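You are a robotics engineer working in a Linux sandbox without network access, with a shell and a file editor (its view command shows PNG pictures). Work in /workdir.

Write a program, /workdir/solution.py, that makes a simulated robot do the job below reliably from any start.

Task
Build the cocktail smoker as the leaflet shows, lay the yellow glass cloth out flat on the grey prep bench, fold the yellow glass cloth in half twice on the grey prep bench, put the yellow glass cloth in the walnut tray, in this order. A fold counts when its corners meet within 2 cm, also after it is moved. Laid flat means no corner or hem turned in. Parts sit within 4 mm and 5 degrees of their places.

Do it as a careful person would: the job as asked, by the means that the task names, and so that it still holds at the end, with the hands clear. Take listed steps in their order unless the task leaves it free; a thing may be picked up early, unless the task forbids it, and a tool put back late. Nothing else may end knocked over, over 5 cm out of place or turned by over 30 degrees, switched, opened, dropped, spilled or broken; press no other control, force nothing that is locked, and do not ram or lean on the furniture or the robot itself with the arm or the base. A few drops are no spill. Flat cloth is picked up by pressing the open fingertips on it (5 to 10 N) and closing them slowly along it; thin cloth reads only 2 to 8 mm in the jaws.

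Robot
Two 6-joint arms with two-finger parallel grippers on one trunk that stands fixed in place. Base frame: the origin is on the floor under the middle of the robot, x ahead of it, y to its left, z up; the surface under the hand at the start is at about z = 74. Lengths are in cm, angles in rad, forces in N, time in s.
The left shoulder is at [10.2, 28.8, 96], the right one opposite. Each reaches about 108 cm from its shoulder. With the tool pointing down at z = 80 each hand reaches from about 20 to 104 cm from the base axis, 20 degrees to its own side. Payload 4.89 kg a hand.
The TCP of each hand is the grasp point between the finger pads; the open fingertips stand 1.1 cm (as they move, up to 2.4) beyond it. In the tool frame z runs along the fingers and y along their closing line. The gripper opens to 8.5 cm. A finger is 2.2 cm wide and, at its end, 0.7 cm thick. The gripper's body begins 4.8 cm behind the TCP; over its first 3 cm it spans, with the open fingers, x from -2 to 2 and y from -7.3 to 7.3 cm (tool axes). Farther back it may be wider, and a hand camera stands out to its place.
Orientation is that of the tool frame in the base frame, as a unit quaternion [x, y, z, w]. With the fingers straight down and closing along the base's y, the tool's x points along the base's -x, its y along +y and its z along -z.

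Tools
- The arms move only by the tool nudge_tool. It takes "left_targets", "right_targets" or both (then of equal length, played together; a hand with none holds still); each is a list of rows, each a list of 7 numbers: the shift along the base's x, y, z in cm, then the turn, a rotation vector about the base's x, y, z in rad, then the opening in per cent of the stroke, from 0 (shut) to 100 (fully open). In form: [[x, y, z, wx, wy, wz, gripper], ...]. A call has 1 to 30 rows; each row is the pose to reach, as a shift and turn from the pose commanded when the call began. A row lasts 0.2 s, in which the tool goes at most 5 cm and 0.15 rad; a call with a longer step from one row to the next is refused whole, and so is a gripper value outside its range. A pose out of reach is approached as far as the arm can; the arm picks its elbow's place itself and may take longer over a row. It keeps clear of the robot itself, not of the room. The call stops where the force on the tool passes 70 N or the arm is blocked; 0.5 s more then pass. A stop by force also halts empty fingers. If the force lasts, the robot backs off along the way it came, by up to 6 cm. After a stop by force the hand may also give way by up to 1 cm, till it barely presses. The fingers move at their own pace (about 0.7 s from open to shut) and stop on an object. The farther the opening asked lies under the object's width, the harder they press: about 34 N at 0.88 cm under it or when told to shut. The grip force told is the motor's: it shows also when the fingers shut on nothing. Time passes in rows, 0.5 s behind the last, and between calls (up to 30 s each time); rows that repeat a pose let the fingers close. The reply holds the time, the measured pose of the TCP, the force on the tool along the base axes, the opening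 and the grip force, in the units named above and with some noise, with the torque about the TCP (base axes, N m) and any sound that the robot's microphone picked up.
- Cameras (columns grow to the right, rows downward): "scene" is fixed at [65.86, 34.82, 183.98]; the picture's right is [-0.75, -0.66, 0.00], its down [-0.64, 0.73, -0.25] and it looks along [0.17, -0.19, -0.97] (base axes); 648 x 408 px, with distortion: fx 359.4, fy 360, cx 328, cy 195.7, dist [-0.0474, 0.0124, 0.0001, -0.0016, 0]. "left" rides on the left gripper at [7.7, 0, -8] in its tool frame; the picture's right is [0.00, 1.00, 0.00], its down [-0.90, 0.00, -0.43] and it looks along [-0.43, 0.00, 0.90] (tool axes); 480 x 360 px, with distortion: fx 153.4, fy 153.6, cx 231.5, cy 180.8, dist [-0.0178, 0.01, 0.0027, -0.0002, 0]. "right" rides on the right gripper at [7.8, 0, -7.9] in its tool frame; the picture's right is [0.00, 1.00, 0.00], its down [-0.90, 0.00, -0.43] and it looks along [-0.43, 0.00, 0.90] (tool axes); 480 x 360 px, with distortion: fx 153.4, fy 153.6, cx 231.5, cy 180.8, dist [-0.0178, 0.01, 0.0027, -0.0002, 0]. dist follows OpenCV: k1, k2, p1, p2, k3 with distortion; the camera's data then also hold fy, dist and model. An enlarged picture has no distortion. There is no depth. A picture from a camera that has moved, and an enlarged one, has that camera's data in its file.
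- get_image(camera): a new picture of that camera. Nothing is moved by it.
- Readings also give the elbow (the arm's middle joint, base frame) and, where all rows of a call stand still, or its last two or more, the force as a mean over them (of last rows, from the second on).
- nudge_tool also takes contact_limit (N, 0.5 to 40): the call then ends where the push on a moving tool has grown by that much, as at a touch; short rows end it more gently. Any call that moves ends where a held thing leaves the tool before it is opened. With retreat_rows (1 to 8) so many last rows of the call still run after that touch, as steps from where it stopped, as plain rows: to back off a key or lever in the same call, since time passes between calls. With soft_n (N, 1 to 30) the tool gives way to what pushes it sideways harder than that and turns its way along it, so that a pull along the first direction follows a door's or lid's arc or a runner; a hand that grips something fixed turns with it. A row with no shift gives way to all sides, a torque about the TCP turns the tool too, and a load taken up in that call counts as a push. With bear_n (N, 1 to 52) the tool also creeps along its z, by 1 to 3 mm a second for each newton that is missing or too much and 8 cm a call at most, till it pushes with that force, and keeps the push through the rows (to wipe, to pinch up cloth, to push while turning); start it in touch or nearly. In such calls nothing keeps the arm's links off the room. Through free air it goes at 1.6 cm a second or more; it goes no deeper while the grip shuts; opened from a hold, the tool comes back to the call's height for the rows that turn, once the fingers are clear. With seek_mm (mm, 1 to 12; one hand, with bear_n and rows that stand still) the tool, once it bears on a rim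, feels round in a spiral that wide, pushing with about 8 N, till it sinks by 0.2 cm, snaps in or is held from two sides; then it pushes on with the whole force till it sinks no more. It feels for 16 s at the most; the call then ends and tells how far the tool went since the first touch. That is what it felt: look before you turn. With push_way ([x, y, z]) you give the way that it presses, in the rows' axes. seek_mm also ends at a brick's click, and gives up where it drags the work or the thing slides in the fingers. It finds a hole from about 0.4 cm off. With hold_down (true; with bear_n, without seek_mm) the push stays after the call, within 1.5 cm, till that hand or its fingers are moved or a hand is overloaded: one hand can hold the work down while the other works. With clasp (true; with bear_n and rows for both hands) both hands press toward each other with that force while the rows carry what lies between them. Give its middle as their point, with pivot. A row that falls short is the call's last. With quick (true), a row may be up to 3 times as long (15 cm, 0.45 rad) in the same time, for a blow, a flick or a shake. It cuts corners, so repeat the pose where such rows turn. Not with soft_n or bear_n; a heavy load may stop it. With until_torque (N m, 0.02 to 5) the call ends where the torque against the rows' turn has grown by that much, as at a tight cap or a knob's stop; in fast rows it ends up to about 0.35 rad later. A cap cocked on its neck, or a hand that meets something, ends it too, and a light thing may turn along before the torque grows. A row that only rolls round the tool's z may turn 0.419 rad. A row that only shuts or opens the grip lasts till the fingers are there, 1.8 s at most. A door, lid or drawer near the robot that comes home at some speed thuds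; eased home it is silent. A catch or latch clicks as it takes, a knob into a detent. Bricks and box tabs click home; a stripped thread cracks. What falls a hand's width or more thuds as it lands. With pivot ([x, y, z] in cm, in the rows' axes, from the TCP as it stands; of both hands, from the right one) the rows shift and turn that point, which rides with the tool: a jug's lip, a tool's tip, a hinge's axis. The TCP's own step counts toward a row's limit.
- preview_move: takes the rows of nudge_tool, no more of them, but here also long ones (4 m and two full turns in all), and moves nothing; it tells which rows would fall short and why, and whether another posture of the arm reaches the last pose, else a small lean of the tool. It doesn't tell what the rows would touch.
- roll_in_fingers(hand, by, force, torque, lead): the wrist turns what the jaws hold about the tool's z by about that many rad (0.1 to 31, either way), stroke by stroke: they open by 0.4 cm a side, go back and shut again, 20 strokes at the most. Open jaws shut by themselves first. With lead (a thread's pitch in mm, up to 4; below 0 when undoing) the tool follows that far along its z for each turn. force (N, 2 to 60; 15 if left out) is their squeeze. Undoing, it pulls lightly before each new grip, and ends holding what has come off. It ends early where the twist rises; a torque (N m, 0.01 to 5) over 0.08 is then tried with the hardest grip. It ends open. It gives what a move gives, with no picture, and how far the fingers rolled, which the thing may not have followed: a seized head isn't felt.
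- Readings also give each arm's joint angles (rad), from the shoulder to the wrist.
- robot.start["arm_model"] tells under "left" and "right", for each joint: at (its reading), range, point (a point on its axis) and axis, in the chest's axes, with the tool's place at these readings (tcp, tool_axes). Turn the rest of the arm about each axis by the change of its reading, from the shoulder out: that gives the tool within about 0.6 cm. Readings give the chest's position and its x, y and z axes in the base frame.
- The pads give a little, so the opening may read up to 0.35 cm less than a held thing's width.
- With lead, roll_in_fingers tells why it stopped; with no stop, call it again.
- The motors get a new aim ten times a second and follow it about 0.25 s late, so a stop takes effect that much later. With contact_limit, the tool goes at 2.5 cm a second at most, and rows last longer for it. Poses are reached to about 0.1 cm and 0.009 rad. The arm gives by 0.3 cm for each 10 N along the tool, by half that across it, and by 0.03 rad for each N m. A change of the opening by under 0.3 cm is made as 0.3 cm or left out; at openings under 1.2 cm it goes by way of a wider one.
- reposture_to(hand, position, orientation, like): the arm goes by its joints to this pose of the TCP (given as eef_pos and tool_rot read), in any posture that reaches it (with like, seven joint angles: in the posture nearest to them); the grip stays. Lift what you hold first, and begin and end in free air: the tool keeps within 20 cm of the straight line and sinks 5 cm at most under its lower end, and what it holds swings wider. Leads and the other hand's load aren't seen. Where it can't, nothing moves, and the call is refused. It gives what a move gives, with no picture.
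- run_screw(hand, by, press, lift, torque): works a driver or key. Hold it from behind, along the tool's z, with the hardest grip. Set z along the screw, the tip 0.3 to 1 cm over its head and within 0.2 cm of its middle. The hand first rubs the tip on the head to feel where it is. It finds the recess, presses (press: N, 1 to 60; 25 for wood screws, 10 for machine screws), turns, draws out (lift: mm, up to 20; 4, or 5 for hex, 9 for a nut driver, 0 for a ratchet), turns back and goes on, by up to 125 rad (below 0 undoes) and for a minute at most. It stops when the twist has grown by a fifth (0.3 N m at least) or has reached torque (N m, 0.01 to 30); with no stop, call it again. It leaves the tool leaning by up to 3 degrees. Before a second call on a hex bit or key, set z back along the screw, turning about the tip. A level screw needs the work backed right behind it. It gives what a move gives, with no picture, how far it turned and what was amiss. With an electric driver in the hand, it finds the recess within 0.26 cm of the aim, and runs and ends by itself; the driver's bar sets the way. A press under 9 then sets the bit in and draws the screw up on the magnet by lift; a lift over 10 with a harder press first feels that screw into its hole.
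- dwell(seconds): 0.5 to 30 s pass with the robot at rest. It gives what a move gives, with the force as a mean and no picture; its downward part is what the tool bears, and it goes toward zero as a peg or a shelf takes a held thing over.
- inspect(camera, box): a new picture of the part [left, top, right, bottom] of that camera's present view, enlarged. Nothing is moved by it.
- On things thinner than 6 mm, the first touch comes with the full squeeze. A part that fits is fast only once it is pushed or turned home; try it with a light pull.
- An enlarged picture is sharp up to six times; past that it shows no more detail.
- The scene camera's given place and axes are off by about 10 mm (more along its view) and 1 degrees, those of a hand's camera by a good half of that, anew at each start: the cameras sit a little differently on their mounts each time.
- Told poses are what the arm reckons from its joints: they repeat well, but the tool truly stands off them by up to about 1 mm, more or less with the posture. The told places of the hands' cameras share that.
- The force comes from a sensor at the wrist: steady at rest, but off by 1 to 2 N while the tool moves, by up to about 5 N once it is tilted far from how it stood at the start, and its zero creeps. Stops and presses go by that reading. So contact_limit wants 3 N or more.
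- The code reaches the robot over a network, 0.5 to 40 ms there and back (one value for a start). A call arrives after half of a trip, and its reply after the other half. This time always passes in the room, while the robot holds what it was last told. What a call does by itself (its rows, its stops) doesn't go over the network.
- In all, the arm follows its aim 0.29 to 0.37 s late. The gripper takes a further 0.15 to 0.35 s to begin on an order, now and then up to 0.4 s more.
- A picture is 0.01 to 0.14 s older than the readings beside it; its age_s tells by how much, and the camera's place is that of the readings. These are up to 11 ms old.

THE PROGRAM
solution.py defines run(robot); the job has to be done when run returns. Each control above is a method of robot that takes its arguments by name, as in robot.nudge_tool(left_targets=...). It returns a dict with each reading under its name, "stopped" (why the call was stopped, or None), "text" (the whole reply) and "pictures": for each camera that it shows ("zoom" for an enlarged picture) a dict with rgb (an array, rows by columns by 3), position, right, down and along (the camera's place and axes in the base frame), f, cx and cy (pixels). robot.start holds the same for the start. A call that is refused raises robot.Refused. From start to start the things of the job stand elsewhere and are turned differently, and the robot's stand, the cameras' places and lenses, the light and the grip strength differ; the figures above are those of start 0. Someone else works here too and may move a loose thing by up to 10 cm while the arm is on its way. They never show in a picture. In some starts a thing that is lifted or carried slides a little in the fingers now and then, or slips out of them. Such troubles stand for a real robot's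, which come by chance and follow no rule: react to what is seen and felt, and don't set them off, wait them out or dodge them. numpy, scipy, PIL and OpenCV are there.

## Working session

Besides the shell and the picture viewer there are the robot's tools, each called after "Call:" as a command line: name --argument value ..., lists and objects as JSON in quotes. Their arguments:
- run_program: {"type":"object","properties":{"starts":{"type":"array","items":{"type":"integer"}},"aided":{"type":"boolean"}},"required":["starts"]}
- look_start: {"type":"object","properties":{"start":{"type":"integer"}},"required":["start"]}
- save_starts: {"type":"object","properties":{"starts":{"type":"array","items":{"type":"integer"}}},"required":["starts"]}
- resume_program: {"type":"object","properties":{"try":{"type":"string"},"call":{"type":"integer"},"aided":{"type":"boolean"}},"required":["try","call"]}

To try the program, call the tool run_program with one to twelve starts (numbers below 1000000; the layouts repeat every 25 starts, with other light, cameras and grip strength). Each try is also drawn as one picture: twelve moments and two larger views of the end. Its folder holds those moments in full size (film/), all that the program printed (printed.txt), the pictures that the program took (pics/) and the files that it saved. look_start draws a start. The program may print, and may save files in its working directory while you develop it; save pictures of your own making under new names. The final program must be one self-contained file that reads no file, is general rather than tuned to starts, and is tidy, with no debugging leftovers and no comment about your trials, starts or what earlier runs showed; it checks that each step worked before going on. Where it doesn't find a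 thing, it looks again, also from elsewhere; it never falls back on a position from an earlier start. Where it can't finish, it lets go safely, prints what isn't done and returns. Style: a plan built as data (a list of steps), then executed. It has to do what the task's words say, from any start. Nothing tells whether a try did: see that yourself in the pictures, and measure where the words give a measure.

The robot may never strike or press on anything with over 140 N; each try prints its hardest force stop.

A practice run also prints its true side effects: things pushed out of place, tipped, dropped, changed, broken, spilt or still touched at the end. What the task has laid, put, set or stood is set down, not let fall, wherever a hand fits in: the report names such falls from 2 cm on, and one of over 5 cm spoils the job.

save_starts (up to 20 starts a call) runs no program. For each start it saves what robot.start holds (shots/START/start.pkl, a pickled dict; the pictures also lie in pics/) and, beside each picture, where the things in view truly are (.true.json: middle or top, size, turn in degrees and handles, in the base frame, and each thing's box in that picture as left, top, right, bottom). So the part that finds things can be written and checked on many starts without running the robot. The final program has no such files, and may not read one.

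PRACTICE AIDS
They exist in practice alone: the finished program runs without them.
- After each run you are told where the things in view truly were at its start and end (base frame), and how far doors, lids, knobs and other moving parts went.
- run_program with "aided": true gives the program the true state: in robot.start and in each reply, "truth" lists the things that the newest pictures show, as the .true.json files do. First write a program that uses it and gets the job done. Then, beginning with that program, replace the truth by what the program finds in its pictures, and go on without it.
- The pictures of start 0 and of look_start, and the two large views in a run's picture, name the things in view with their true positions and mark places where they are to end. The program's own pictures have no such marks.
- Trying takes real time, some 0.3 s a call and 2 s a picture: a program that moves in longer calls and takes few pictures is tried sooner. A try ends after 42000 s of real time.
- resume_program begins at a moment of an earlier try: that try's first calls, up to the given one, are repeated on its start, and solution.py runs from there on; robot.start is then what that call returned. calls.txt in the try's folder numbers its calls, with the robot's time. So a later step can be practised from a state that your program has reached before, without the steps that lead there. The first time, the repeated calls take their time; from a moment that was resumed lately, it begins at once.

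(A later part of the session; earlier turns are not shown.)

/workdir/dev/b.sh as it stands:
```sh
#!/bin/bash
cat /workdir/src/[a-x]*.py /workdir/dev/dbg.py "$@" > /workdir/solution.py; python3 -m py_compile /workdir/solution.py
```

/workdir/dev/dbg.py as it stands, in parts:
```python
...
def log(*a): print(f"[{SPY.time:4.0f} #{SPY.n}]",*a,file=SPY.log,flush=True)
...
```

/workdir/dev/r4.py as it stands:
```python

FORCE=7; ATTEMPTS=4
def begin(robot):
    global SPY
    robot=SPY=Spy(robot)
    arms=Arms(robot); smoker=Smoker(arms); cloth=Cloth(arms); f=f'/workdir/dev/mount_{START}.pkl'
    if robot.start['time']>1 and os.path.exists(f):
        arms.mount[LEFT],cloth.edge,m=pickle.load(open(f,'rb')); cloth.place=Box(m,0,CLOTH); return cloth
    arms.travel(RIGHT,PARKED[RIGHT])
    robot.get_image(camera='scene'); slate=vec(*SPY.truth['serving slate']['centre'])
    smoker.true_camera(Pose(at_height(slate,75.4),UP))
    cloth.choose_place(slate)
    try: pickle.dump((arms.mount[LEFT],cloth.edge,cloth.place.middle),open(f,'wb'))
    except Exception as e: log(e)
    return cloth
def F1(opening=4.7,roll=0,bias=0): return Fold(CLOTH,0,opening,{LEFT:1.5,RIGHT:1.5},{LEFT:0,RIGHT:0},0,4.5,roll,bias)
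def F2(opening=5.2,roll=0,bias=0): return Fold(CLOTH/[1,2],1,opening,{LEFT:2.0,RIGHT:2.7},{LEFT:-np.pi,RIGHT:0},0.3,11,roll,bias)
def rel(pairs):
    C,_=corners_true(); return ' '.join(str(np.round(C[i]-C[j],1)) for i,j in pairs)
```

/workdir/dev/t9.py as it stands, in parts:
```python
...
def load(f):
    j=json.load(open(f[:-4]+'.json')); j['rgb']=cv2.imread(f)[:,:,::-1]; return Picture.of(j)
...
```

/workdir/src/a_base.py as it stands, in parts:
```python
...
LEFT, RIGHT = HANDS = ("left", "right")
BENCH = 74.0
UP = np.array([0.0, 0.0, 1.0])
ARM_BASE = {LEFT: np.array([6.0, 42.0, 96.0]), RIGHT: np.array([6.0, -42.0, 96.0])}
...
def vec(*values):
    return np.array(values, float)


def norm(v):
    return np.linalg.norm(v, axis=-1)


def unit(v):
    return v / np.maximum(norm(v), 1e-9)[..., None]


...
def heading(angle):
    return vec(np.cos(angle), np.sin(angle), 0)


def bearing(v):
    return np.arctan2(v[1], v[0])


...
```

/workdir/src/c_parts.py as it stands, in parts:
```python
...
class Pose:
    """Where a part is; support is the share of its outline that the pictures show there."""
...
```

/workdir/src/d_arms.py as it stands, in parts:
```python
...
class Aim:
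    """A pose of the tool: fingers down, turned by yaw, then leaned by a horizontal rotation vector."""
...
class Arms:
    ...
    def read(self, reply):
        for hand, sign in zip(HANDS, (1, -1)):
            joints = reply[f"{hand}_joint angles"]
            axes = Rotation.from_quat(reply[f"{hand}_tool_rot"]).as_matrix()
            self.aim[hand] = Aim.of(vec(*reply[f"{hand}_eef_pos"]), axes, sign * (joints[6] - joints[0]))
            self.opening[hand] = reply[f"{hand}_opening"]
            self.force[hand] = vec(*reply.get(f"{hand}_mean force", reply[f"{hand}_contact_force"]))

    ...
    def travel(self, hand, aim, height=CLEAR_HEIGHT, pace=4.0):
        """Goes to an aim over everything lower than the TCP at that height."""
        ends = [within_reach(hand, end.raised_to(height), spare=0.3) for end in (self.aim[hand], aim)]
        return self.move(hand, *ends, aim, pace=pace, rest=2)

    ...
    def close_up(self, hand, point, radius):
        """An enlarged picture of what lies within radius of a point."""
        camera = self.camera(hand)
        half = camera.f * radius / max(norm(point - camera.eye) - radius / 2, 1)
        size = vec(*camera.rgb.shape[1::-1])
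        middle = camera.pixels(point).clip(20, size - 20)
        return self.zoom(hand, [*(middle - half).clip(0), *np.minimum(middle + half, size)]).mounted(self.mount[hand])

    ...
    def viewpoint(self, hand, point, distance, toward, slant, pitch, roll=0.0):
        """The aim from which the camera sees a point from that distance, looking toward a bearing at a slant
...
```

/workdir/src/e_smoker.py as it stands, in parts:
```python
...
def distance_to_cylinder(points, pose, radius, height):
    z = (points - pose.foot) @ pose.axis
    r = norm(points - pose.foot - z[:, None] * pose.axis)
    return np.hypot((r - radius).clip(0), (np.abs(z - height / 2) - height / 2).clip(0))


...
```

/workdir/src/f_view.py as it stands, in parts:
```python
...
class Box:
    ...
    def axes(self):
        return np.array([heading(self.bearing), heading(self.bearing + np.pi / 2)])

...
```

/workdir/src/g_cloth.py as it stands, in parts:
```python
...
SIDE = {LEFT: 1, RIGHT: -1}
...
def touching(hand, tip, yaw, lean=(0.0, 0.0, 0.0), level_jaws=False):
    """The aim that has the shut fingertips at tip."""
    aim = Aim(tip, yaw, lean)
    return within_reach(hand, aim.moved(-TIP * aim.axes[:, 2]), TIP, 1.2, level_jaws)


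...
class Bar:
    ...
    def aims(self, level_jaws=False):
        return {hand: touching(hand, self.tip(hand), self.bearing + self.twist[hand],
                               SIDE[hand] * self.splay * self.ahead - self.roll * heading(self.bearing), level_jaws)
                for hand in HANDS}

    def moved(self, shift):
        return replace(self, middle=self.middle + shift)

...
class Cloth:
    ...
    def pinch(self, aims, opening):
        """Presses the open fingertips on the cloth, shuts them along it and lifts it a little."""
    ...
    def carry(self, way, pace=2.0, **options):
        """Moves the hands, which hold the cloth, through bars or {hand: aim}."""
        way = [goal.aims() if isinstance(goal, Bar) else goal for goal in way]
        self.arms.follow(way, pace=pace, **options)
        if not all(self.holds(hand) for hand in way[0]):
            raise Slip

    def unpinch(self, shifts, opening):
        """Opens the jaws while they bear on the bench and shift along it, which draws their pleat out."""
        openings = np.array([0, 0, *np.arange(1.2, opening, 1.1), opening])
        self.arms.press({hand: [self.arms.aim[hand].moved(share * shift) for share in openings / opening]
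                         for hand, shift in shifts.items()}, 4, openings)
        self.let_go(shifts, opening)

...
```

```bash
cd /workdir && ls runs/029_start8 runs/029_start8/pics | head -40; cat runs/029_start8/log.txt | cut -c1-250; cat runs/030_start8/log.txt | cut -c1-250; cat runs/031_start8/log.txt | cut -c1-250; cat runs/032_start8/log.txt | cut -c1-250
```

```text
runs/029_start8:
calls.txt
film
film.png
log.txt
pics
printed.txt
solution.py

runs/029_start8/pics:
073_zoom.json
073_zoom.png
074_left.json
074_left.png
075_right.json
075_right.png
076_scene.json
076_scene.png
083_scene.json
083_scene.png
[ 131 #4] pinched [0.0, 0.27] [[97.6, -4.2, 74.1], [58.3, -0.3, 74.1], [59.5, 22.7, 74.4], [98.4, 21.7, 74.1]] 0.94
[ 132 #5]    STOP stopped in row 3 (left hand): the held thing left the tool; the commanded pose is now the measured one
[ 132 #5] Traceback (most recent call last):
  File "solution.py", line 1298, in run
    fold1(arms,cloth,4.7); print(gaps())
    ~~~~~^^^^^^^^^^^^^^^^
  File "solution.py", line 1288, in fold1
    cloth.pinch(bar.aims,opening)
    ~~~~~~~~~~~^^^^^^^^^^^^^^^^^^
  File "solution.py", line 1091, in pinch
    self.carry([{hand: arms.aim[hand].moved(3 * UP) for hand in aims}])
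    ~~~~~~~~~~^^^^^^^^^^^^^^^^^^^^^^^^^^^^^^^^^^^^^^^^^^^^^^^^^^^^^^^^^
  File "solution.py", line 1101, in carry
    raise Slip
<run_path>.Slip

[ 132 #4] pinched [0.24, 0.27] [[98.8, -0.9, 74.1], [59.2, -0.6, 74.1], [59.5, 22.7, 74.4], [98.4, 21.8, 74.1]] 0.89
[ 136 #6] lifted [[98.7, 9.3, 78.2], [59.1, 10.4, 78.3], [59.6, 12.0, 78.6], [98.4, 11.0, 79.1]] 0.12
[ 138 #7] turned [[98.7, 2.5, 78.3], [59.2, 4.3, 78.3], [59.6, 6.1, 78.7], [98.4, 4.4, 79.3]] 0.12
[ 142 #8] laid [[98.5, 5.6, 75.2], [59.0, 5.9, 74.3], [59.4, 6.7, 74.1], [98.4, 7.5, 75.4]] 0.5
[ 157 #15] look area 538 box [79.4  12.15] -0.00 [40.04 14.07] [([59.7, 5.6], 0.6), ([99.0, 5.3], 1.65), ([99.6, 19.1], 3.03), ([59.4, 19.2], 3.54)] TRUE [[98.4, 5.5, 75.0], [59.1, 5.8, 74.3], [59.4, 6.6, 74.1], [98.3, 7.4, 75.4]] 0.51 [39.3, 38.9, 1
[ 157 #15] packet [39.3, 38.9, 1.9, 0.9, 39.0, 39.2] [[98.4, 5.5, 75.0], [59.1, 5.8, 74.3], [59.4, 6.6, 74.1], [98.3, 7.4, 75.4]] 0.51
[ 179 #5] pinched [0.37] [[96.7, 5.9, 75.1], [61.0, 6.1, 74.3], [61.4, 6.9, 74.1], [96.7, 7.7, 75.4]] 0.46
[ 183 #7] lifted [[79.2, 7.9, 78.3], [76.7, 10.1, 78.0], [78.1, 9.8, 78.1], [79.0, 10.5, 77.9]] 0.09
[ 185 #8] turned [[90.8, 9.9, 76.5], [88.1, 11.6, 75.9], [88.9, 10.9, 76.4], [89.8, 12.1, 76.4]] 0.09
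[ 191 #9] laid [[87.3, 7.0, 74.5], [85.7, 10.0, 74.1], [85.9, 9.4, 74.2], [87.2, 9.2, 75.1]] 0.26
[ 205 #15] look area 285 box [77.81 13.47] 0.08 [20.79 15.03] [([68.2, 5.4], 1.27), ([87.5, 6.8], 1.81), ([67.2, 19.3], 1.88), ([87.8, 20.4], 5.6)] TRUE [[87.3, 7.0, 74.4], [85.7, 10.0, 74.1], [85.9, 9.4, 74.2], [87.3, 9.2, 75.1]] 0.28 [3.4, 1.7, 2.3
[ 205 #15] packet [3.4, 1.7, 2.3, 0.6, 2.8, 2.0] [[87.3, 7.0, 74.4], [85.7, 10.0, 74.1], [85.9, 9.4, 74.2], [87.3, 9.2, 75.1]] 0.28
[ 223 #4] pinched [0.68] [[86.2, 8.8, 75.0], [84.2, 11.1, 74.0], [84.3, 10.5, 74.1], [85.3, 9.3, 75.1]] 0.25
[ 229 #6] lifted [[72.7, 9.4, 97.1], [70.6, 11.0, 96.0], [70.8, 10.4, 96.3], [72.3, 9.8, 96.5]] 0.09
[ 233 #7] turned [[67.7, -32.0, 97.8], [66.0, -30.1, 96.7], [66.0, -30.7, 97.0], [67.4, -31.6, 97.1]] 0.1
[ 238 #8] laid [[85.3, -34.3, 76.5], [83.6, -32.3, 75.0], [83.6, -32.9, 75.5], [84.9, -33.9, 75.9]] 0.24
[ 249 #12] packet [3.6, 1.7, 1.5, 0.7, 3.0, 2.4] [[87.3, -36.1, 76.1], [85.3, -33.4, 74.7], [85.9, -33.8, 74.7], [87.1, -34.8, 75.3]] 0.27
```

View /workdir/runs/033_start17/film.png

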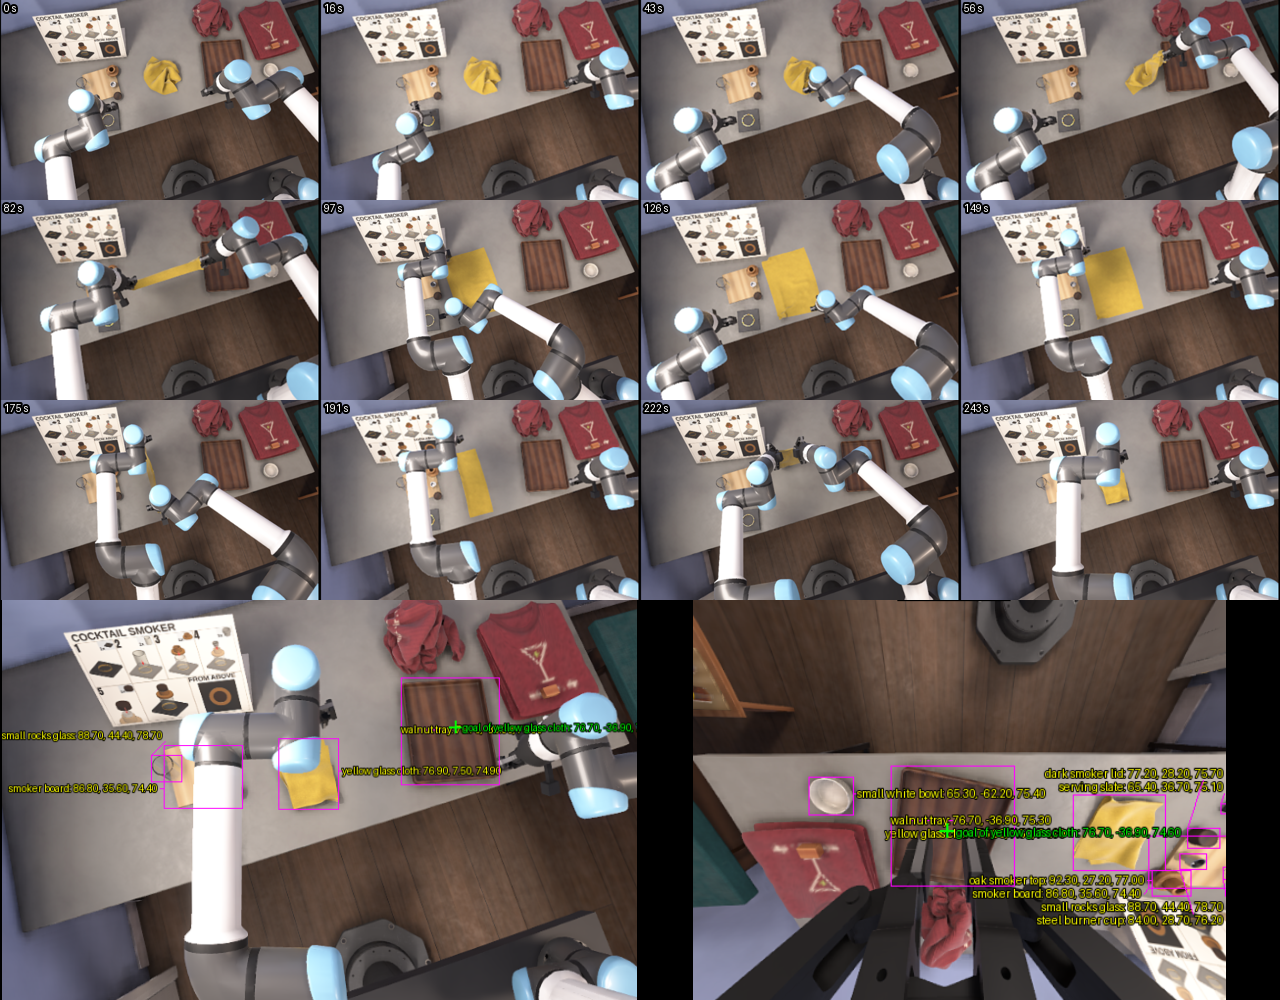

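```bash
cd /workdir && for s in 12 13 14 15 16 17 19; do echo "== $s"; sed -n '/FLAT/,$p' runs/033_start$s/log.txt | grep -E "pinched|lifted|laid" | sed 's/^\[[^]]*\] //' | tr -d ','; done; ls runs/033_start17/pics | tr '\n' ' '
```

```text
== 12
pinched [0.36 0.28] [[100.1 -7.3 74.1] [60.7 -5.9 74.1] [61.3 17.5 74.1] [100.9 16.4 74.2]] 0.89
lifted [[100.2 3.4 77.7] [61.1 4.4 78.2] [60.9 6.8 78.0] [100.4 4.8 77.8]] 0.09
laid [[100.2 -3.1 74.1] [60.8 -1.9 74.1] [60.8 2.1 74.1] [100.3 0.7 74.1]] 0.48
pinched [0.44 0.48] [[98.2 -2.9 74.1] [62.9 -0.9 74.1] [62.8 2.8 74.1] [98.4 0.8 74.1]] 0.46
lifted [[82.5 -2.2 78.2] [77.7 -2.3 78.6] [80.5 -1.8 78.2] [80.0 -0.4 77.9]] 0.06
laid [[86.9 -3.0 74.9] [85.2 -3.5 74.1] [85.8 -3.2 74.8] [86.2 -3.1 74.8]] 0.25
== 13
pinched [0.29 0.23] [[99.5 -0.5 74.1] [60.1 -0.6 74.1] [59.6 22.7 74.1] [99.0 22.7 74.1]] 0.88
lifted [[99.3 11.2 77.9] [59.9 10.5 78.1] [59.6 11.5 78.0] [99.0 12.4 78.1]] 0.1
laid [[99.3 3.6 74.2] [60.3 3.5 74.1] [59.9 6.9 74.1] [99.3 4.0 74.1]] 0.47
pinched [0.55 0.41] [[97.3 3.1 74.2] [62.4 3.9 74.1] [62.1 7.3 74.1] [97.2 3.4 74.1]] 0.45
lifted [[81.7 4.8 78.0] [78.4 4.3 78.3] [79.1 12.7 74.5] [80.5 11.2 75.0]] 0.08
laid [[86.3 3.8 74.1] [83.9 3.7 74.1] [88.7 13.1 74.1] [89.6 12.9 74.9]] 0.28
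== 14
pinched [0.36 0.27] [[97.7 -2.2 74.1] [58.3 1.1 74.1] [60.8 24.4 74.8] [99.8 21.2 74.1]] 0.88
lifted [[98.7 8.4 78.1] [59.4 13.0 78.1] [60.0 14.5 78.3] [98.7 9.4 78.4]] 0.09
laid [[98.2 2.7 74.1] [58.7 5.1 74.1] [59.3 8.7 74.1] [97.5 8.0 74.1]] 0.48
pinched [0.36 1.07] [[96.0 2.5 74.1] [60.7 5.0 74.1] [61.2 8.2 74.1] [96.0 6.1 74.1]] 0.46
lifted [[82.2 3.0 80.2] [77.6 1.9 78.5] [80.2 4.1 78.2] [78.6 6.1 78.9]] 0.07
laid [[84.7 3.3 74.4] [84.0 1.6 74.3] [84.3 2.1 75.1] [85.2 5.2 74.3]] 0.25
== 15
pinched [0.32 0.29] [[98.6 -6.3 74.1] [59.1 -5.9 74.1] [59.3 17.6 74.6] [98.0 17.2 74.1]] 0.89
lifted [[98.5 5.2 77.7] [58.9 5.3 78.3] [59.3 7.9 78.3] [97.9 6.1 77.8]] 0.11
laid [[98.2 -2.5 74.3] [58.9 -1.7 74.1] [58.9 1.8 74.1] [98.0 -2.0 74.1]] 0.48
pinched [1.04 0.52] [[96.3 -1.9 74.3] [61.1 -1.9 74.1] [61.1 1.4 74.1] [96.2 -1.5 74.1]] 0.45
lifted [[81.6 -0.1 78.3] [74.9 -1.6 79.0] [78.9 -1.2 78.3] [80.4 0.0 78.3]] 0.07
laid [[85.6 -1.0 74.6] [83.3 -3.2 74.3] [84.2 -2.5 75.6] [85.6 -0.6 74.3]] 0.25
== 16
pinched [0.48 0.28] [[101.2 4.3 74.1] [61.8 2.6 74.1] [60.4 25.9 74.1] [99.7 27.6 74.1]] 0.87
lifted [[100.6 15.0 78.0] [61.2 13.2 78.2] [60.9 14.7 78.0] [100.3 15.7 78.1]] 0.11
laid [[100.6 8.2 74.1] [61.5 6.6 74.3] [61.1 7.2 74.2] [99.9 11.9 74.1]] 0.49
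pinched [0.36 0.44] [[98.5 9.2 74.1] [63.6 7.4 74.4] [63.1 7.5 74.3] [97.7 12.8 74.1]] 0.44
lifted [[82.5 8.7 78.3] [79.3 8.0 78.7] [79.9 7.8 78.0] [81.0 9.7 78.0]] 0.07
laid [[88.2 9.8 74.5] [86.7 8.2 74.1] [88.1 8.7 74.1] [88.0 10.1 74.2]] 0.24
== 17
pinched [0.43 0.32] [[99.2 -4.6 74.1] [59.3 -3.6 74.1] [60.5 19.8 74.9] [99.3 18.9 74.1]] 0.88
lifted [[99.4 4.8 78.1] [59.7 8.1 78.1] [60.4 9.0 78.0] [98.9 7.3 78.1]] 0.11
laid [[99.1 -0.9 74.3] [59.3 0.5 74.3] [59.9 0.5 74.1] [99.2 0.0 74.3]] 0.49
pinched [0.43 0.25] [[97.6 0.4 74.6] [61.6 0.3 74.3] [61.8 0.2 74.1] [97.8 1.1 74.6]] 0.46
lifted [[80.3 0.0 78.1] [78.0 -0.4 78.2] [78.6 2.8 76.3] [80.3 3.0 76.5]] 0.07
laid [[85.9 -0.4 74.1] [83.7 -1.1 74.1] [87.3 4.5 74.1] [87.2 4.3 75.5]] 0.26
== 19
pinched [0.28 0.32] [[98.9 -13.1 74.1] [59.5 -12.7 74.1] [59.6 10.8 74.1] [98.4 10.6 74.1]] 0.89
lifted [[98.8 -2.5 77.6] [59.3 -1.8 78.4] [59.4 -0.2 78.0] [98.4 -1.2 77.8]] 0.1
laid [[98.9 -9.1 74.1] [59.5 -8.8 74.1] [59.3 -5.1 74.1] [98.9 -5.1 74.1]] 0.49
pinched [0.39 1.03] [[96.3 -9.2 74.1] [61.9 -7.9 74.1] [61.6 -4.4 74.1] [96.6 -5.1 74.1]] 0.44
lifted [[81.4 -9.5 80.1] [77.0 -9.6 78.6] [79.8 -10.1 78.4] [80.3 -5.8 78.0]] 0.07
laid [[84.9 -9.5 74.6] [84.6 -10.5 74.1] [86.8 -9.8 74.1] [87.2 -5.1 74.3]] 0.26
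000_left.json 000_left.png 000_right.json 000_right.png 000_scene.json 000_scene.png 001_left.json 001_left.png 002_right.json 002_right.png 004_scene.json 004_scene.png 006_zoom.json 006_zoom.png 009_zoom.json 009_zoom.png 012_zoom.json 012_zoom.png 014_zoom.json 014_zoom.png 017_zoom.json 017_zoom.png 021_zoom.json 021_zoom.png 022_zoom.json 022_zoom.png 023_zoom.json 023_zoom.png 024_zoom.json 024_zoom.png 025_zoom.json 025_zoom.png 026_zoom.json 026_zoom.png 027_zoom.json 027_zoom.png 028_left.json 028_left.png 031_zoom.json 031_zoom.png 039_scene.json 039_scene.png 044_zoom.json 044_zoom.png 050_scene.json 050_scene.png 060_scene.json 060_scene.png 070_zoom.json 070_zoom.png 082_zoom.json 082_zoom.png 093_zoom.json 093_zoom.png 100_scene.json 100_scene.png 103_scene.json 103_scene.png 105_scene.json 105_scene.png 107_scene.json 107_scene.png 115_zoom.json 115_zoom.png 121_scene.json 121_scene.png 124_scene.json 124_scene.png 126_scene.json 126_scene.png 128_scene.json 128_scene.png 136_zoom.json 136_zoom.png 
```

```bash
cd /workdir && cat dev/mont.py; cat > dev/r6.py <<'EOF'
def run(robot):
    global FORCE
    try:
        cloth=begin(robot); arms=cloth.arms
        for x,op,f in ((72,5.2,7),(82,8.0,7),(68,6.6,12),(78,5.2,12)):
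            FORCE=f
            P=vec(x,2.0,BENCH)
            arms.travel(RIGHT,arms.viewpoint(RIGHT,P+2*UP,24,np.pi/2,1.1,0.6))
            aim=touching(LEFT,P,-np.pi/2,level_jaws=True)
            cloth.pinch({LEFT:aim},op)
            arms.close_up(RIGHT,P+2*UP,9)
            print(x,op,f,arms.opening[LEFT])
            cloth.carry([{LEFT:aim.moved(0.5*UP)}])
            cloth.unpinch({LEFT:vec(0,0,0)},op)
    except Exception as e: print('TROUBLE',repr(e)); log(traceback.format_exc())
EOF
dev/b.sh dev/r4.py dev/r6.py
```

```text
import sys, cv2, numpy as np
def mont(ims, cols, out, scale=1.0, labels=None):
    ims=[cv2.imread(i) if isinstance(i,str) else i for i in ims]
    ims=[cv2.resize(i,None,fx=scale,fy=scale,interpolation=cv2.INTER_AREA if scale<1 else cv2.INTER_CUBIC) for i in ims]
    h=max(i.shape[0] for i in ims); w=max(i.shape[1] for i in ims)
    rows=(len(ims)+cols-1)//cols
    M=np.zeros((rows*h,cols*w,3),np.uint8)
    for k,i in enumerate(ims):
        if i.ndim==2: i=cv2.cvtColor(i,cv2.COLOR_GRAY2BGR)
        r,c=divmod(k,cols); M[r*h:r*h+i.shape[0],c*w:c*w+i.shape[1]]=i
        if labels: cv2.putText(M,str(labels[k]),(c*w+4,r*h+16),0,0.55,(0,255,0),2)
    cv2.imwrite(out,M)
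if __name__=='__main__':
    out=sys.argv[1]; cols=int(sys.argv[2]); sc=float(sys.argv[3]); fs=sys.argv[4:]
    mont(fs,cols,out,sc,[f.split('/')[-1][:-4] for f in fs])
```

Call:
resume_program --try "runs/033_start17" --call 92 --aided true

```text
start 17: the program ran to its end; ended at 287 s after 50 calls; force stops 0; side effects: none; picture: runs/035_start17/film.png
truly, at the start (base frame, cm): serving slate middle [65.4, 36.7, 75.1], turned -10.0 degrees; small rocks glass middle [88.7, 44.4, 78.7], turned 138.0 degrees; oak smoker top middle [92.3, 27.2, 77.0], turned -26.0 degrees; steel burner cup middle [84.0, 28.7, 76.2], turned 91.0 degrees; dark smoker lid middle [77.2, 28.2, 75.7], turned -27.0 degrees; yellow glass cloth middle [81.9, -1.3, 76.0], its own corners [[84.1, -10.0, 74.1], [72.7, -2.2, 74.4], [70.1, -5.6, 74.4], [95.0, 2.1, 74.1]], 34% lying open; grey prep bench top [96.8, 2.3, 74.0], turned -90.0 degrees; cloth tray top [76.7, -36.9, 74.6], turned -103.0 degrees; smoker board middle [86.8, 35.6, 74.4], turned -90.0 degrees; walnut tray middle [76.7, -36.9, 75.3], turned -103.0 degrees
truly, at the end (base frame, cm): serving slate middle [65.4, 36.7, 75.1], turned -10.0 degrees; small rocks glass middle [88.7, 44.4, 78.7], turned 138.0 degrees; oak smoker top middle [92.3, 27.2, 77.0], turned -26.0 degrees; steel burner cup middle [84.0, 28.7, 76.2], turned 91.0 degrees; dark smoker lid middle [77.2, 28.2, 75.7], turned -27.0 degrees; yellow glass cloth middle [78.3, 4.7, 74.4], its own corners [[94.0, -4.7, 74.1], [61.6, -0.5, 74.5], [60.4, -0.2, 74.3], [95.8, -2.2, 75.2]], 46% lying open; grey prep bench top [96.8, 2.3, 74.0], turned -90.0 degrees; cloth tray top [76.7, -36.9, 74.6], turned -103.0 degrees; walnut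 tray middle [76.7, -36.9, 75.3], turned -103.0 degrees; smoker board middle [86.8, 35.6, 74.4], turned -90.0 degrees; red t-shirt middle [107.9, -38.2, 78.2], its own corners (two of the hem, then the upper outer ends) [[95.6, -38.4, 74.4], [109.4, -36.2, 74.1], [98.7, -50.8, 74.2], [100.6, -32.1, 74.1]], the middle of its top edge [120.8, -41.2, 74.4], 13% lying open
72 5.2 7 1.19
82 8.0 7 0.36
68 6.6 12 1.15
78 5.2 12 0.36
```

```bash
cd /workdir; ls runs/035_start17/pics; cut -c1-200 runs/035_start17/log.txt
```

```text
117_zoom.json
117_zoom.png
118_left.json
118_left.png
119_right.json
119_right.png
125_scene.json
125_scene.png
127_zoom.json
127_zoom.png
138_scene.json
138_scene.png
140_zoom.json
140_zoom.png
151_scene.json
151_scene.png
153_zoom.json
153_zoom.png
164_scene.json
164_scene.png
166_zoom.json
166_zoom.png
[ 210 #4] pinched [1.22] [[97.1, -2.2, 74.3], [61.9, -0.8, 74.3], [62.3, -0.8, 74.1], [97.2, -1.3, 74.3]] 0.47
[ 233 #14] pinched [0.36] [[92.5, -4.6, 74.1], [60.7, -0.5, 74.3], [60.7, -0.5, 74.1], [94.2, -2.6, 75.1]] 0.44
[ 256 #24] pinched [1.19] [[94.4, -4.9, 74.1], [63.8, -0.4, 76.0], [64.3, -1.4, 75.3], [96.4, -2.4, 75.2]] 0.46
[ 277 #34] pinched [0.36] [[93.5, -4.9, 74.1], [61.7, -0.6, 74.5], [60.5, -0.3, 74.2], [95.3, -2.4, 75.2]] 0.44
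```

```bash
cd /workdir && python3 dev/mont.py view/a.png 2 0.9 runs/035_start17/pics/1{27,40,53,66}_zoom.png && python3 -c "
import cv2;print(cv2.imread('/workdir/view/a.png').shape)"
```

```text
(644, 864, 3)
```

View /workdir/view/a.png

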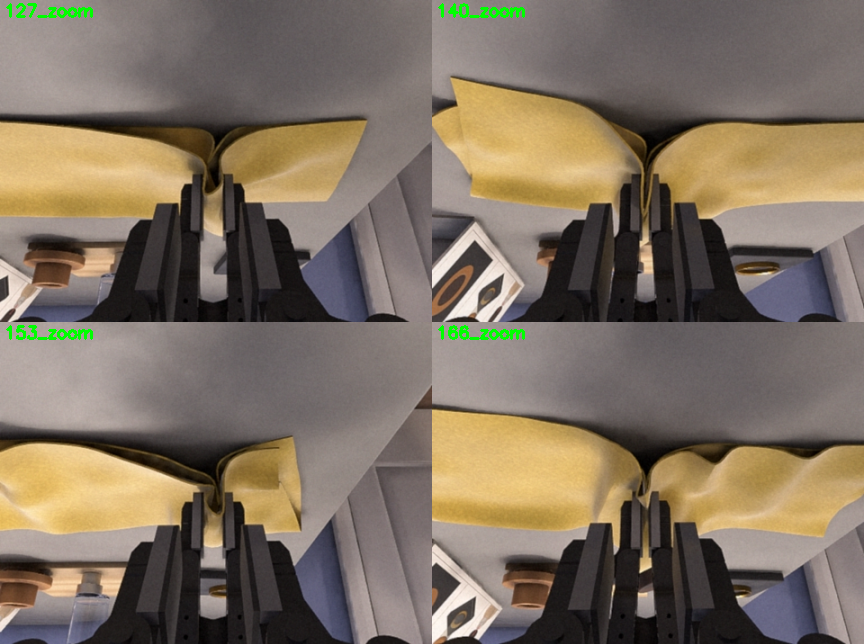

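```bash
cd /workdir && grep -B3 -A3 STOP runs/033_start16/log.txt | cut -c1-230; grep -B2 -A1 STOP runs/033_start18/log.txt | cut -c1-230; grep place runs/033_*/log.txt; python3 - <<'EOF'
import pickle,glob
f=glob.glob('/workdir/shots/*/start.pkl')[0]
s=pickle.load(open(f,'rb'))
import pprint; pprint.pprint(s['arm_model'],width=200,compact=True)
EOF
ls runs/033_start16/pics | tr '\n' ' '; ls runs/033_start16/film
```

```text
[  71 #20] pinched [0.24] [[84.6, 4.3, 74.1], [75.8, -13.9, 74.7], [77.6, -16.4, 89.6], [66.5, 1.9, 74.1]] 0.35
[  81 #23] stretched 30.78 [-0.4 -1.7  0.1] [-0.4  2.6 -0.3]
[  94 #26] laid [[101.0, 1.4, 74.1], [61.5, -0.3, 74.1], [63.6, 26.5, 74.6], [96.4, 26.0, 74.4]] 0.92
[  96 #27]    STOP stopped in row 7 (right hand): the arm was blocked; the commanded pose is now the measured one
[ 110 #33] look area 1026 box [80.88 13.35] 0.04 [39.62 27.85] [([61.7, -0.4], 1.19), ([62.4, 26.6], 1.99), ([98.9, 26.7], 3.57), ([101.3, 1.6], 4.68)] TRUE [[100.9, 1.1, 74.1], [61.5, -0.3, 74.1], [62.0, 26.5, 74.2], [99.0, 26.6,
[ 110 #33] lacks [1.96 1.17 0.79 1.31]
[ 127 #41] look area 1060 box [81.89 14.37] 0.02 [39.45 27.95] [([62.7, 0.3], 1.04), ([101.6, 1.4], 1.72), ([62.4, 28.0], 2.18), ([101.4, 28.2], 3.16)] TRUE [[101.8, 1.1, 74.1], [62.5, 0.4, 74.1], [62.3, 27.5, 74.1], [101.1, 28.2,
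[ 164 #47] stretched 41.46 [-0.3 -2.8 -0.4] [ 0.2  3.  -0.1]
[ 178 #50] laid [[88.0, -1.5, 74.1], [56.9, 19.3, 75.3], [72.1, 4.3, 74.9], [101.2, 21.1, 75.1]] 0.54
[ 179 #51]    STOP stopped in row 7 (right hand): the arm was blocked (forearm on the other arm); the commanded pose is now the measured one
[ 194 #57] look area 623 box [79.13 10.76] -0.01 [45.27 23.88] [([71.4, 4.3], 1.04), ([88.0, -1.4], 1.13), ([58.6, 22.9], 3.4), ([56.4, 19.0], 4.26)] TRUE [[88.2, -1.7, 74.1], [56.5, 19.5, 74.1], [71.5, 4.5, 74.9], [102.5, 21.1, 7
--
[ 326 #93] stretched 36.03 [-0.3 -2.9 -0.3] [ 0.1  2.9 -0.2]
[ 339 #96] laid [[59.4, 22.5, 74.1], [89.8, 9.0, 74.1], [97.8, 21.1, 74.3], [70.2, -1.2, 74.1]] 0.55
[ 341 #97]    STOP stopped in row 7 (right hand): the arm was blocked (forearm on the other arm); the commanded pose is now the measured one
[ 343 #99]    STOP stopped in row 1 (left hand): the arm was blocked (upper arm on the other arm); the commanded pose is now the measured one
[ 345 #101] Traceback (most recent call last):
runs/033_start12/log.txt:[  28 #8] place 56.7 -23.2 21.0 [79.2  4.  74. ]
runs/033_start13/log.txt:[  31 #8] place 56.85 -9.55 35.6 [79.35 10.   74.  ]
runs/033_start14/log.txt:[  30 #8] place 56.85 -12.4 27.2 [79.35 10.   74.  ]
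runs/033_start15/log.txt:[  28 #8] place 56.85 -17.05 23.1 [79.35  6.1  74.  ]
runs/033_start16/log.txt:[  31 #8] place 56.85 -4.02 43.85 [79.35 12.98 74.  ]
runs/033_start17/log.txt:[  29 #8] place 56.85 -22.0 24.05 [79.35  7.05 74.  ]
runs/033_start18/log.txt:[  30 #8] place 56.7 -14.92 32.1 [79.2 10.  74. ]
runs/033_start19/log.txt:[  29 #8] place 56.85 -19.3 16.4 [79.35 -0.6  74.  ]
{'left': {'at': [-0.13055, 0.15115, 0.0, 1.63991, 1.79036, 1.5701, -0.13177],
          'axis': [[0.0, 0.0, -1.0], [-0.1302, 0.9915, 0.0], [0.0, 0.0, 0.0], [-0.1302, 0.9915, 0.0], [0.1302, -0.9915, 0.0], [0.9915, 0.1302, -0.0007], [0.0006, 0.0007, 1.0]],
          'point': [[6.0, 42.0, 0.0], [7.8, 28.32, 0.0], [7.8, 28.32, 0.0], [12.44, 42.14, 42.02], [50.36, 47.12, 33.45], [52.02, 34.53, 33.45], [61.93, 35.82, 23.44]],
          'range': [[-2.96706, 2.96706], [-1.65806, 1.95477], [0.0, 0.0], [0.03491, 2.86234], [-1.15192, 4.76475], [-2.96706, 2.96706], [-3.05433, 3.05433]],
          'slides': [False, False, False, False, False, False, False],
          'tcp': [61.92, 35.81, 9.24],
          'tool_axes': [[-1.0, 0.0011, 0.0006], [0.0011, 1.0, -0.0007], [-0.0006, -0.0007, -1.0]]},
 'right': {'at': [0.23422, 0.07557, 0.0, 1.64829, 1.72351, 1.56992, 0.23387],
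           'axis': [[0.0, 0.0, 1.0], [-0.2321, 0.9727, 0.0], [0.0, 0.0, 0.0], [-0.2321, 0.9727, 0.0], [0.2321, -0.9727, 0.0], [-0.9727, -0.2321, 0.0004], [-0.0006, 0.0007, -1.0]],
           'point': [[6.0, -42.0, 0.0], [2.8, -28.58, 0.0], [2.8, -28.58, 0.0], [8.96, -40.57, 42.38], [46.64, -31.58, 36.4], [43.7, -19.23, 36.4], [53.42, -16.9, 26.39]],
           'range': [[-2.96706, 2.96706], [-1.65806, 1.95477], [0.0, 0.0], [0.03491, 2.86234], [-1.15192, 4.76475], [-2.96706, 2.96706], [-3.05433, 3.05433]],
           'slides': [False, False, False, False, False, False, False],
           'tcp': [53.41, -16.89, 12.19],
           'tool_axes': [[-1.0, -0.0003, 0.0006], [-0.0003, 1.0, 0.0007], [-0.0006, 0.0007, -1.0]]}}
000_left.json 000_left.png 000_right.json 000_right.png 000_scene.json 000_scene.png 001_left.json 001_left.png 002_right.json 002_right.png 004_scene.json 004_scene.png 006_zoom.json 006_zoom.png 009_zoom.json 009_zoom.png 012_zoom.json 012_zoom.png 014_zoom.json 014_zoom.png 017_zoom.json 017_zoom.png 021_zoom.json 021_zoom.png 022_zoom.json 022_zoom.png 023_zoom.json 023_zoom.png 024_zoom.json 024_zoom.png 025_zoom.json 025_zoom.png 026_zoom.json 026_zoom.png 027_zoom.json 027_zoom.png 028_left.json 028_left.png 031_zoom.json 031_zoom.png 039_scene.json 039_scene.png 044_zoom.json 044_zoom.png 049_scene.json 049_scene.png 059_scene.json 059_scene.png 069_zoom.json 069_zoom.png 081_zoom.json 081_zoom.png 092_zoom.json 092_zoom.png 099_scene.json 099_scene.png 102_scene.json 102_scene.png 104_scene.json 104_scene.png 106_scene.json 106_scene.png 114_zoom.json 114_zoom.png 120_scene.json 120_scene.png 123_scene.json 123_scene.png 125_scene.json 125_scene.png 127_scene.json 127_scene.png 135_zoom.json 135_zoom.png 00_0s.png
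01_18s.png
02_44s.png
03_59s.png
04_81s.png
05_100s.png
06_119s.png
07_151s.png
08_165s.png
09_182s.png
10_212s.png
11_235s.png
```

```bash
cd /workdir && python3 dev/mont.py view/a.png 2 1.0 runs/033_start16/pics/059_scene.png runs/033_start16/pics/106_scene.png runs/033_start16/pics/099_scene.png runs/033_start16/pics/127_scene.png; grep -n "nudge" runs/033_start16/calls.txt | sed -n 24,30p | cut -c1-400
```

```text
44:44 85.8 s nudge_tool
45:45 92.4 s nudge_tool
46:46 93.9 s nudge_tool
48:48 95.9 s nudge_tool
49:49 96.8 s nudge_tool
50:50 98.8 s nudge_tool
51:51 100.0 s nudge_tool
```

View /workdir/view/a.png

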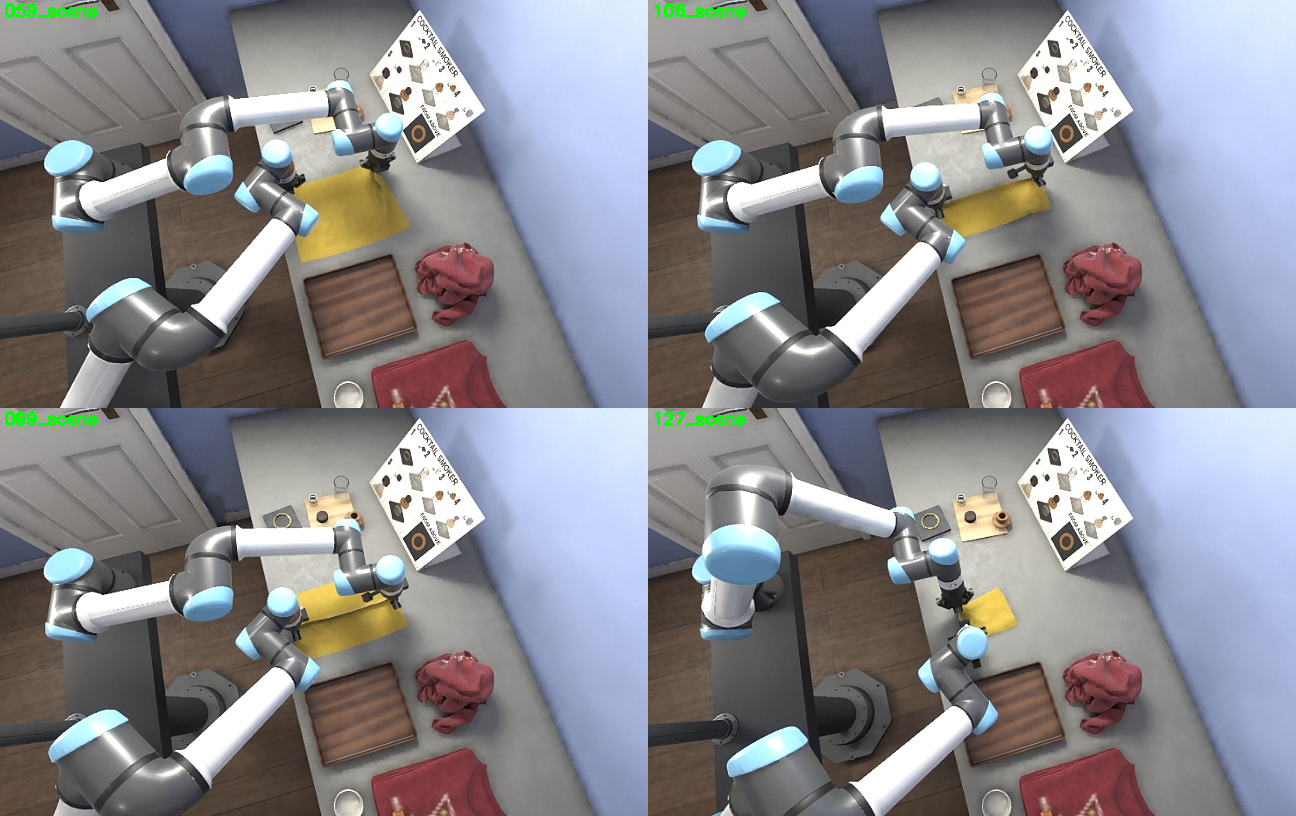

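```bash
cd /workdir && cat > dev/caps.py <<'EOF'
import glob
for f in sorted(glob.glob('/workdir/src/[a-x]*.py')): exec(open(f).read())
np.set_printoptions(precision=1,suppress=True,linewidth=160)
def links(hand,aim):
    sg=SIDE[hand]; B=ARM_BASE[hand]; z=aim.axes[:,2]
    W3=aim.tcp-24.2*z; w=W3-B
    u=heading(bearing(w)+sg*np.arcsin(13.3/norm(w[:2]))); s=-sg*np.cross(UP,u)
    a5=unit(np.cross(z,np.cross(UP,u))); W2=W3-10*a5; W1=W2-13.3*s
    d=W1-B; r=min(norm(d),81.69); al=np.arctan2(d[2],d@u)+np.arccos((42.5**2+r*r-39.2**2)/(2*42.5*r))
    E=B+42.5*(np.cos(al)*u+np.sin(al)*UP)
    P=aim.point
    return {'upper':(B+13.8*s,E+13.8*s,5.4),'elbow':(E+16*s,E,6.2),'fore':(E+.7*s,W1+.7*s,4.2),'w1':(W1-2*s,W2,4.2),'w2':(W2-3*a5,W3,4.2),
            'w3':(W3-3*z,aim.tcp-11*z,4.2),'grip':(P(vec(0,-4.5,-7)),P(vec(0,4.5,-7)),2.5),'cam':(P(vec(0,0,-9)),P(vec(7.7,0,-9)),2.8),'fing':(P(vec(0,0,-5)),P(vec(0,0,1)),1.4)}
T=np.linspace(0,1,25)[:,None]
def gap(aims):
    L,R=(links(h,aims[h]) for h in HANDS)
    return min((round(float(norm((a+T*(b-a))[:,None]-(c+T*(d-c))).min()-r-q),1),k,m) for k,(a,b,r) in L.items() for m,(c,d,q) in R.items())
def stackgap(aims,xy):
    out=[]
    for h in aims:
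        for k,(a,b,r) in links(h,aims[h]).items():
            p=a+T*(b-a); out.append((round(float((distance_to_cylinder(p,Pose(vec(*xy,74),UP),4.8,14.4)-r).min()),1),h,k))
    return min(out)
EOF
cat > dev/t13.py <<'EOF'
exec(open('/workdir/dev/caps.py').read())
for y in (10,15,20,24.5,28):
  for name,tw,xl,xr in (('spread',-np.pi/2,96.4,62.2),('fold1',0,97.7,61)):
    out=[]
    for ll,lr in (((0,0,0),(0,0,0)),((0,-.3,0),(0,0,0)),((0,-.5,0),(0,0,0)),((0,0,0),(.3,0,0)),((0,0,0),(.5,0,0)),((0,0,0),(0,.3,0)),((0,0,0),(0,-.3,0)),((0,-.4,0),(.3,0,0))):
        a={LEFT:touching(LEFT,vec(xl,y,74),tw,vec(*ll)),RIGHT:touching(RIGHT,vec(xr,y,74),tw,vec(*lr))}
        out.append(gap(a)[0])
    print(y,name,out,gap({LEFT:touching(LEFT,vec(xl,y,74),tw),RIGHT:touching(RIGHT,vec(xr,y,74),tw)}),touching(LEFT,vec(xl,y,74),tw).lean)
print(Aim(vec(0,0,0),0,vec(0,-.3,0)).axes[:,2],Aim(vec(0,0,0),0,vec(.3,0,0)).axes[:,2])
EOF
python3 dev/t13.py
```

```text
10 spread [7.0, 6.0, 2.2, 11.9, 13.1, 1.8, 2.6, 6.3] (7.0, 'elbow', 'w2') [-0.1 -0.2  0. ]
10 fold1 [6.6, 6.9, 4.6, 13.0, 15.2, 3.3, 1.8, 8.4] (6.6, 'elbow', 'w1') [-0.1 -0.2  0. ]
15 spread [4.7, 5.8, 2.0, 10.9, 14.6, 2.2, 0.1, 5.9] (4.7, 'elbow', 'w2') [-0.  -0.1  0. ]
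15 fold1 [4.3, 6.3, 4.4, 10.6, 15.0, 3.6, -0.7, 8.0] (4.3, 'elbow', 'w1') [-0.1 -0.2  0. ]
20 spread [2.9, 5.6, 1.8, 9.0, 13.3, 2.6, -1.4, 5.4] (2.9, 'elbow', 'w2') [-0.  -0.1  0. ]
20 fold1 [1.9, 5.8, 4.3, 8.0, 12.2, 4.2, -3.0, 7.6] (1.9, 'elbow', 'w1') [-0.  -0.1  0. ]
24.5 spread [1.0, 5.5, 1.7, 7.0, 11.2, 4.6, -2.5, 5.1] (1.0, 'elbow', 'w2') [-0. -0.  0.]
24.5 fold1 [-0.0, 5.5, 4.2, 5.9, 10.0, 4.1, -4.2, 7.3] (-0.0, 'elbow', 'w1') [-0.  -0.1  0. ]
28 spread [-0.1, 4.5, 1.6, 5.7, 9.8, 4.3, -2.9, 4.8] (-0.1, 'elbow', 'w2') [-0. -0.  0.]
28 fold1 [-1.2, 4.6, 4.1, 4.6, 8.6, 3.1, -4.5, 7.1] (-1.2, 'elbow', 'w2') [-0.  -0.1  0. ]
[ 0.3  0.  -1. ] [ 0.   0.3 -1. ]
```

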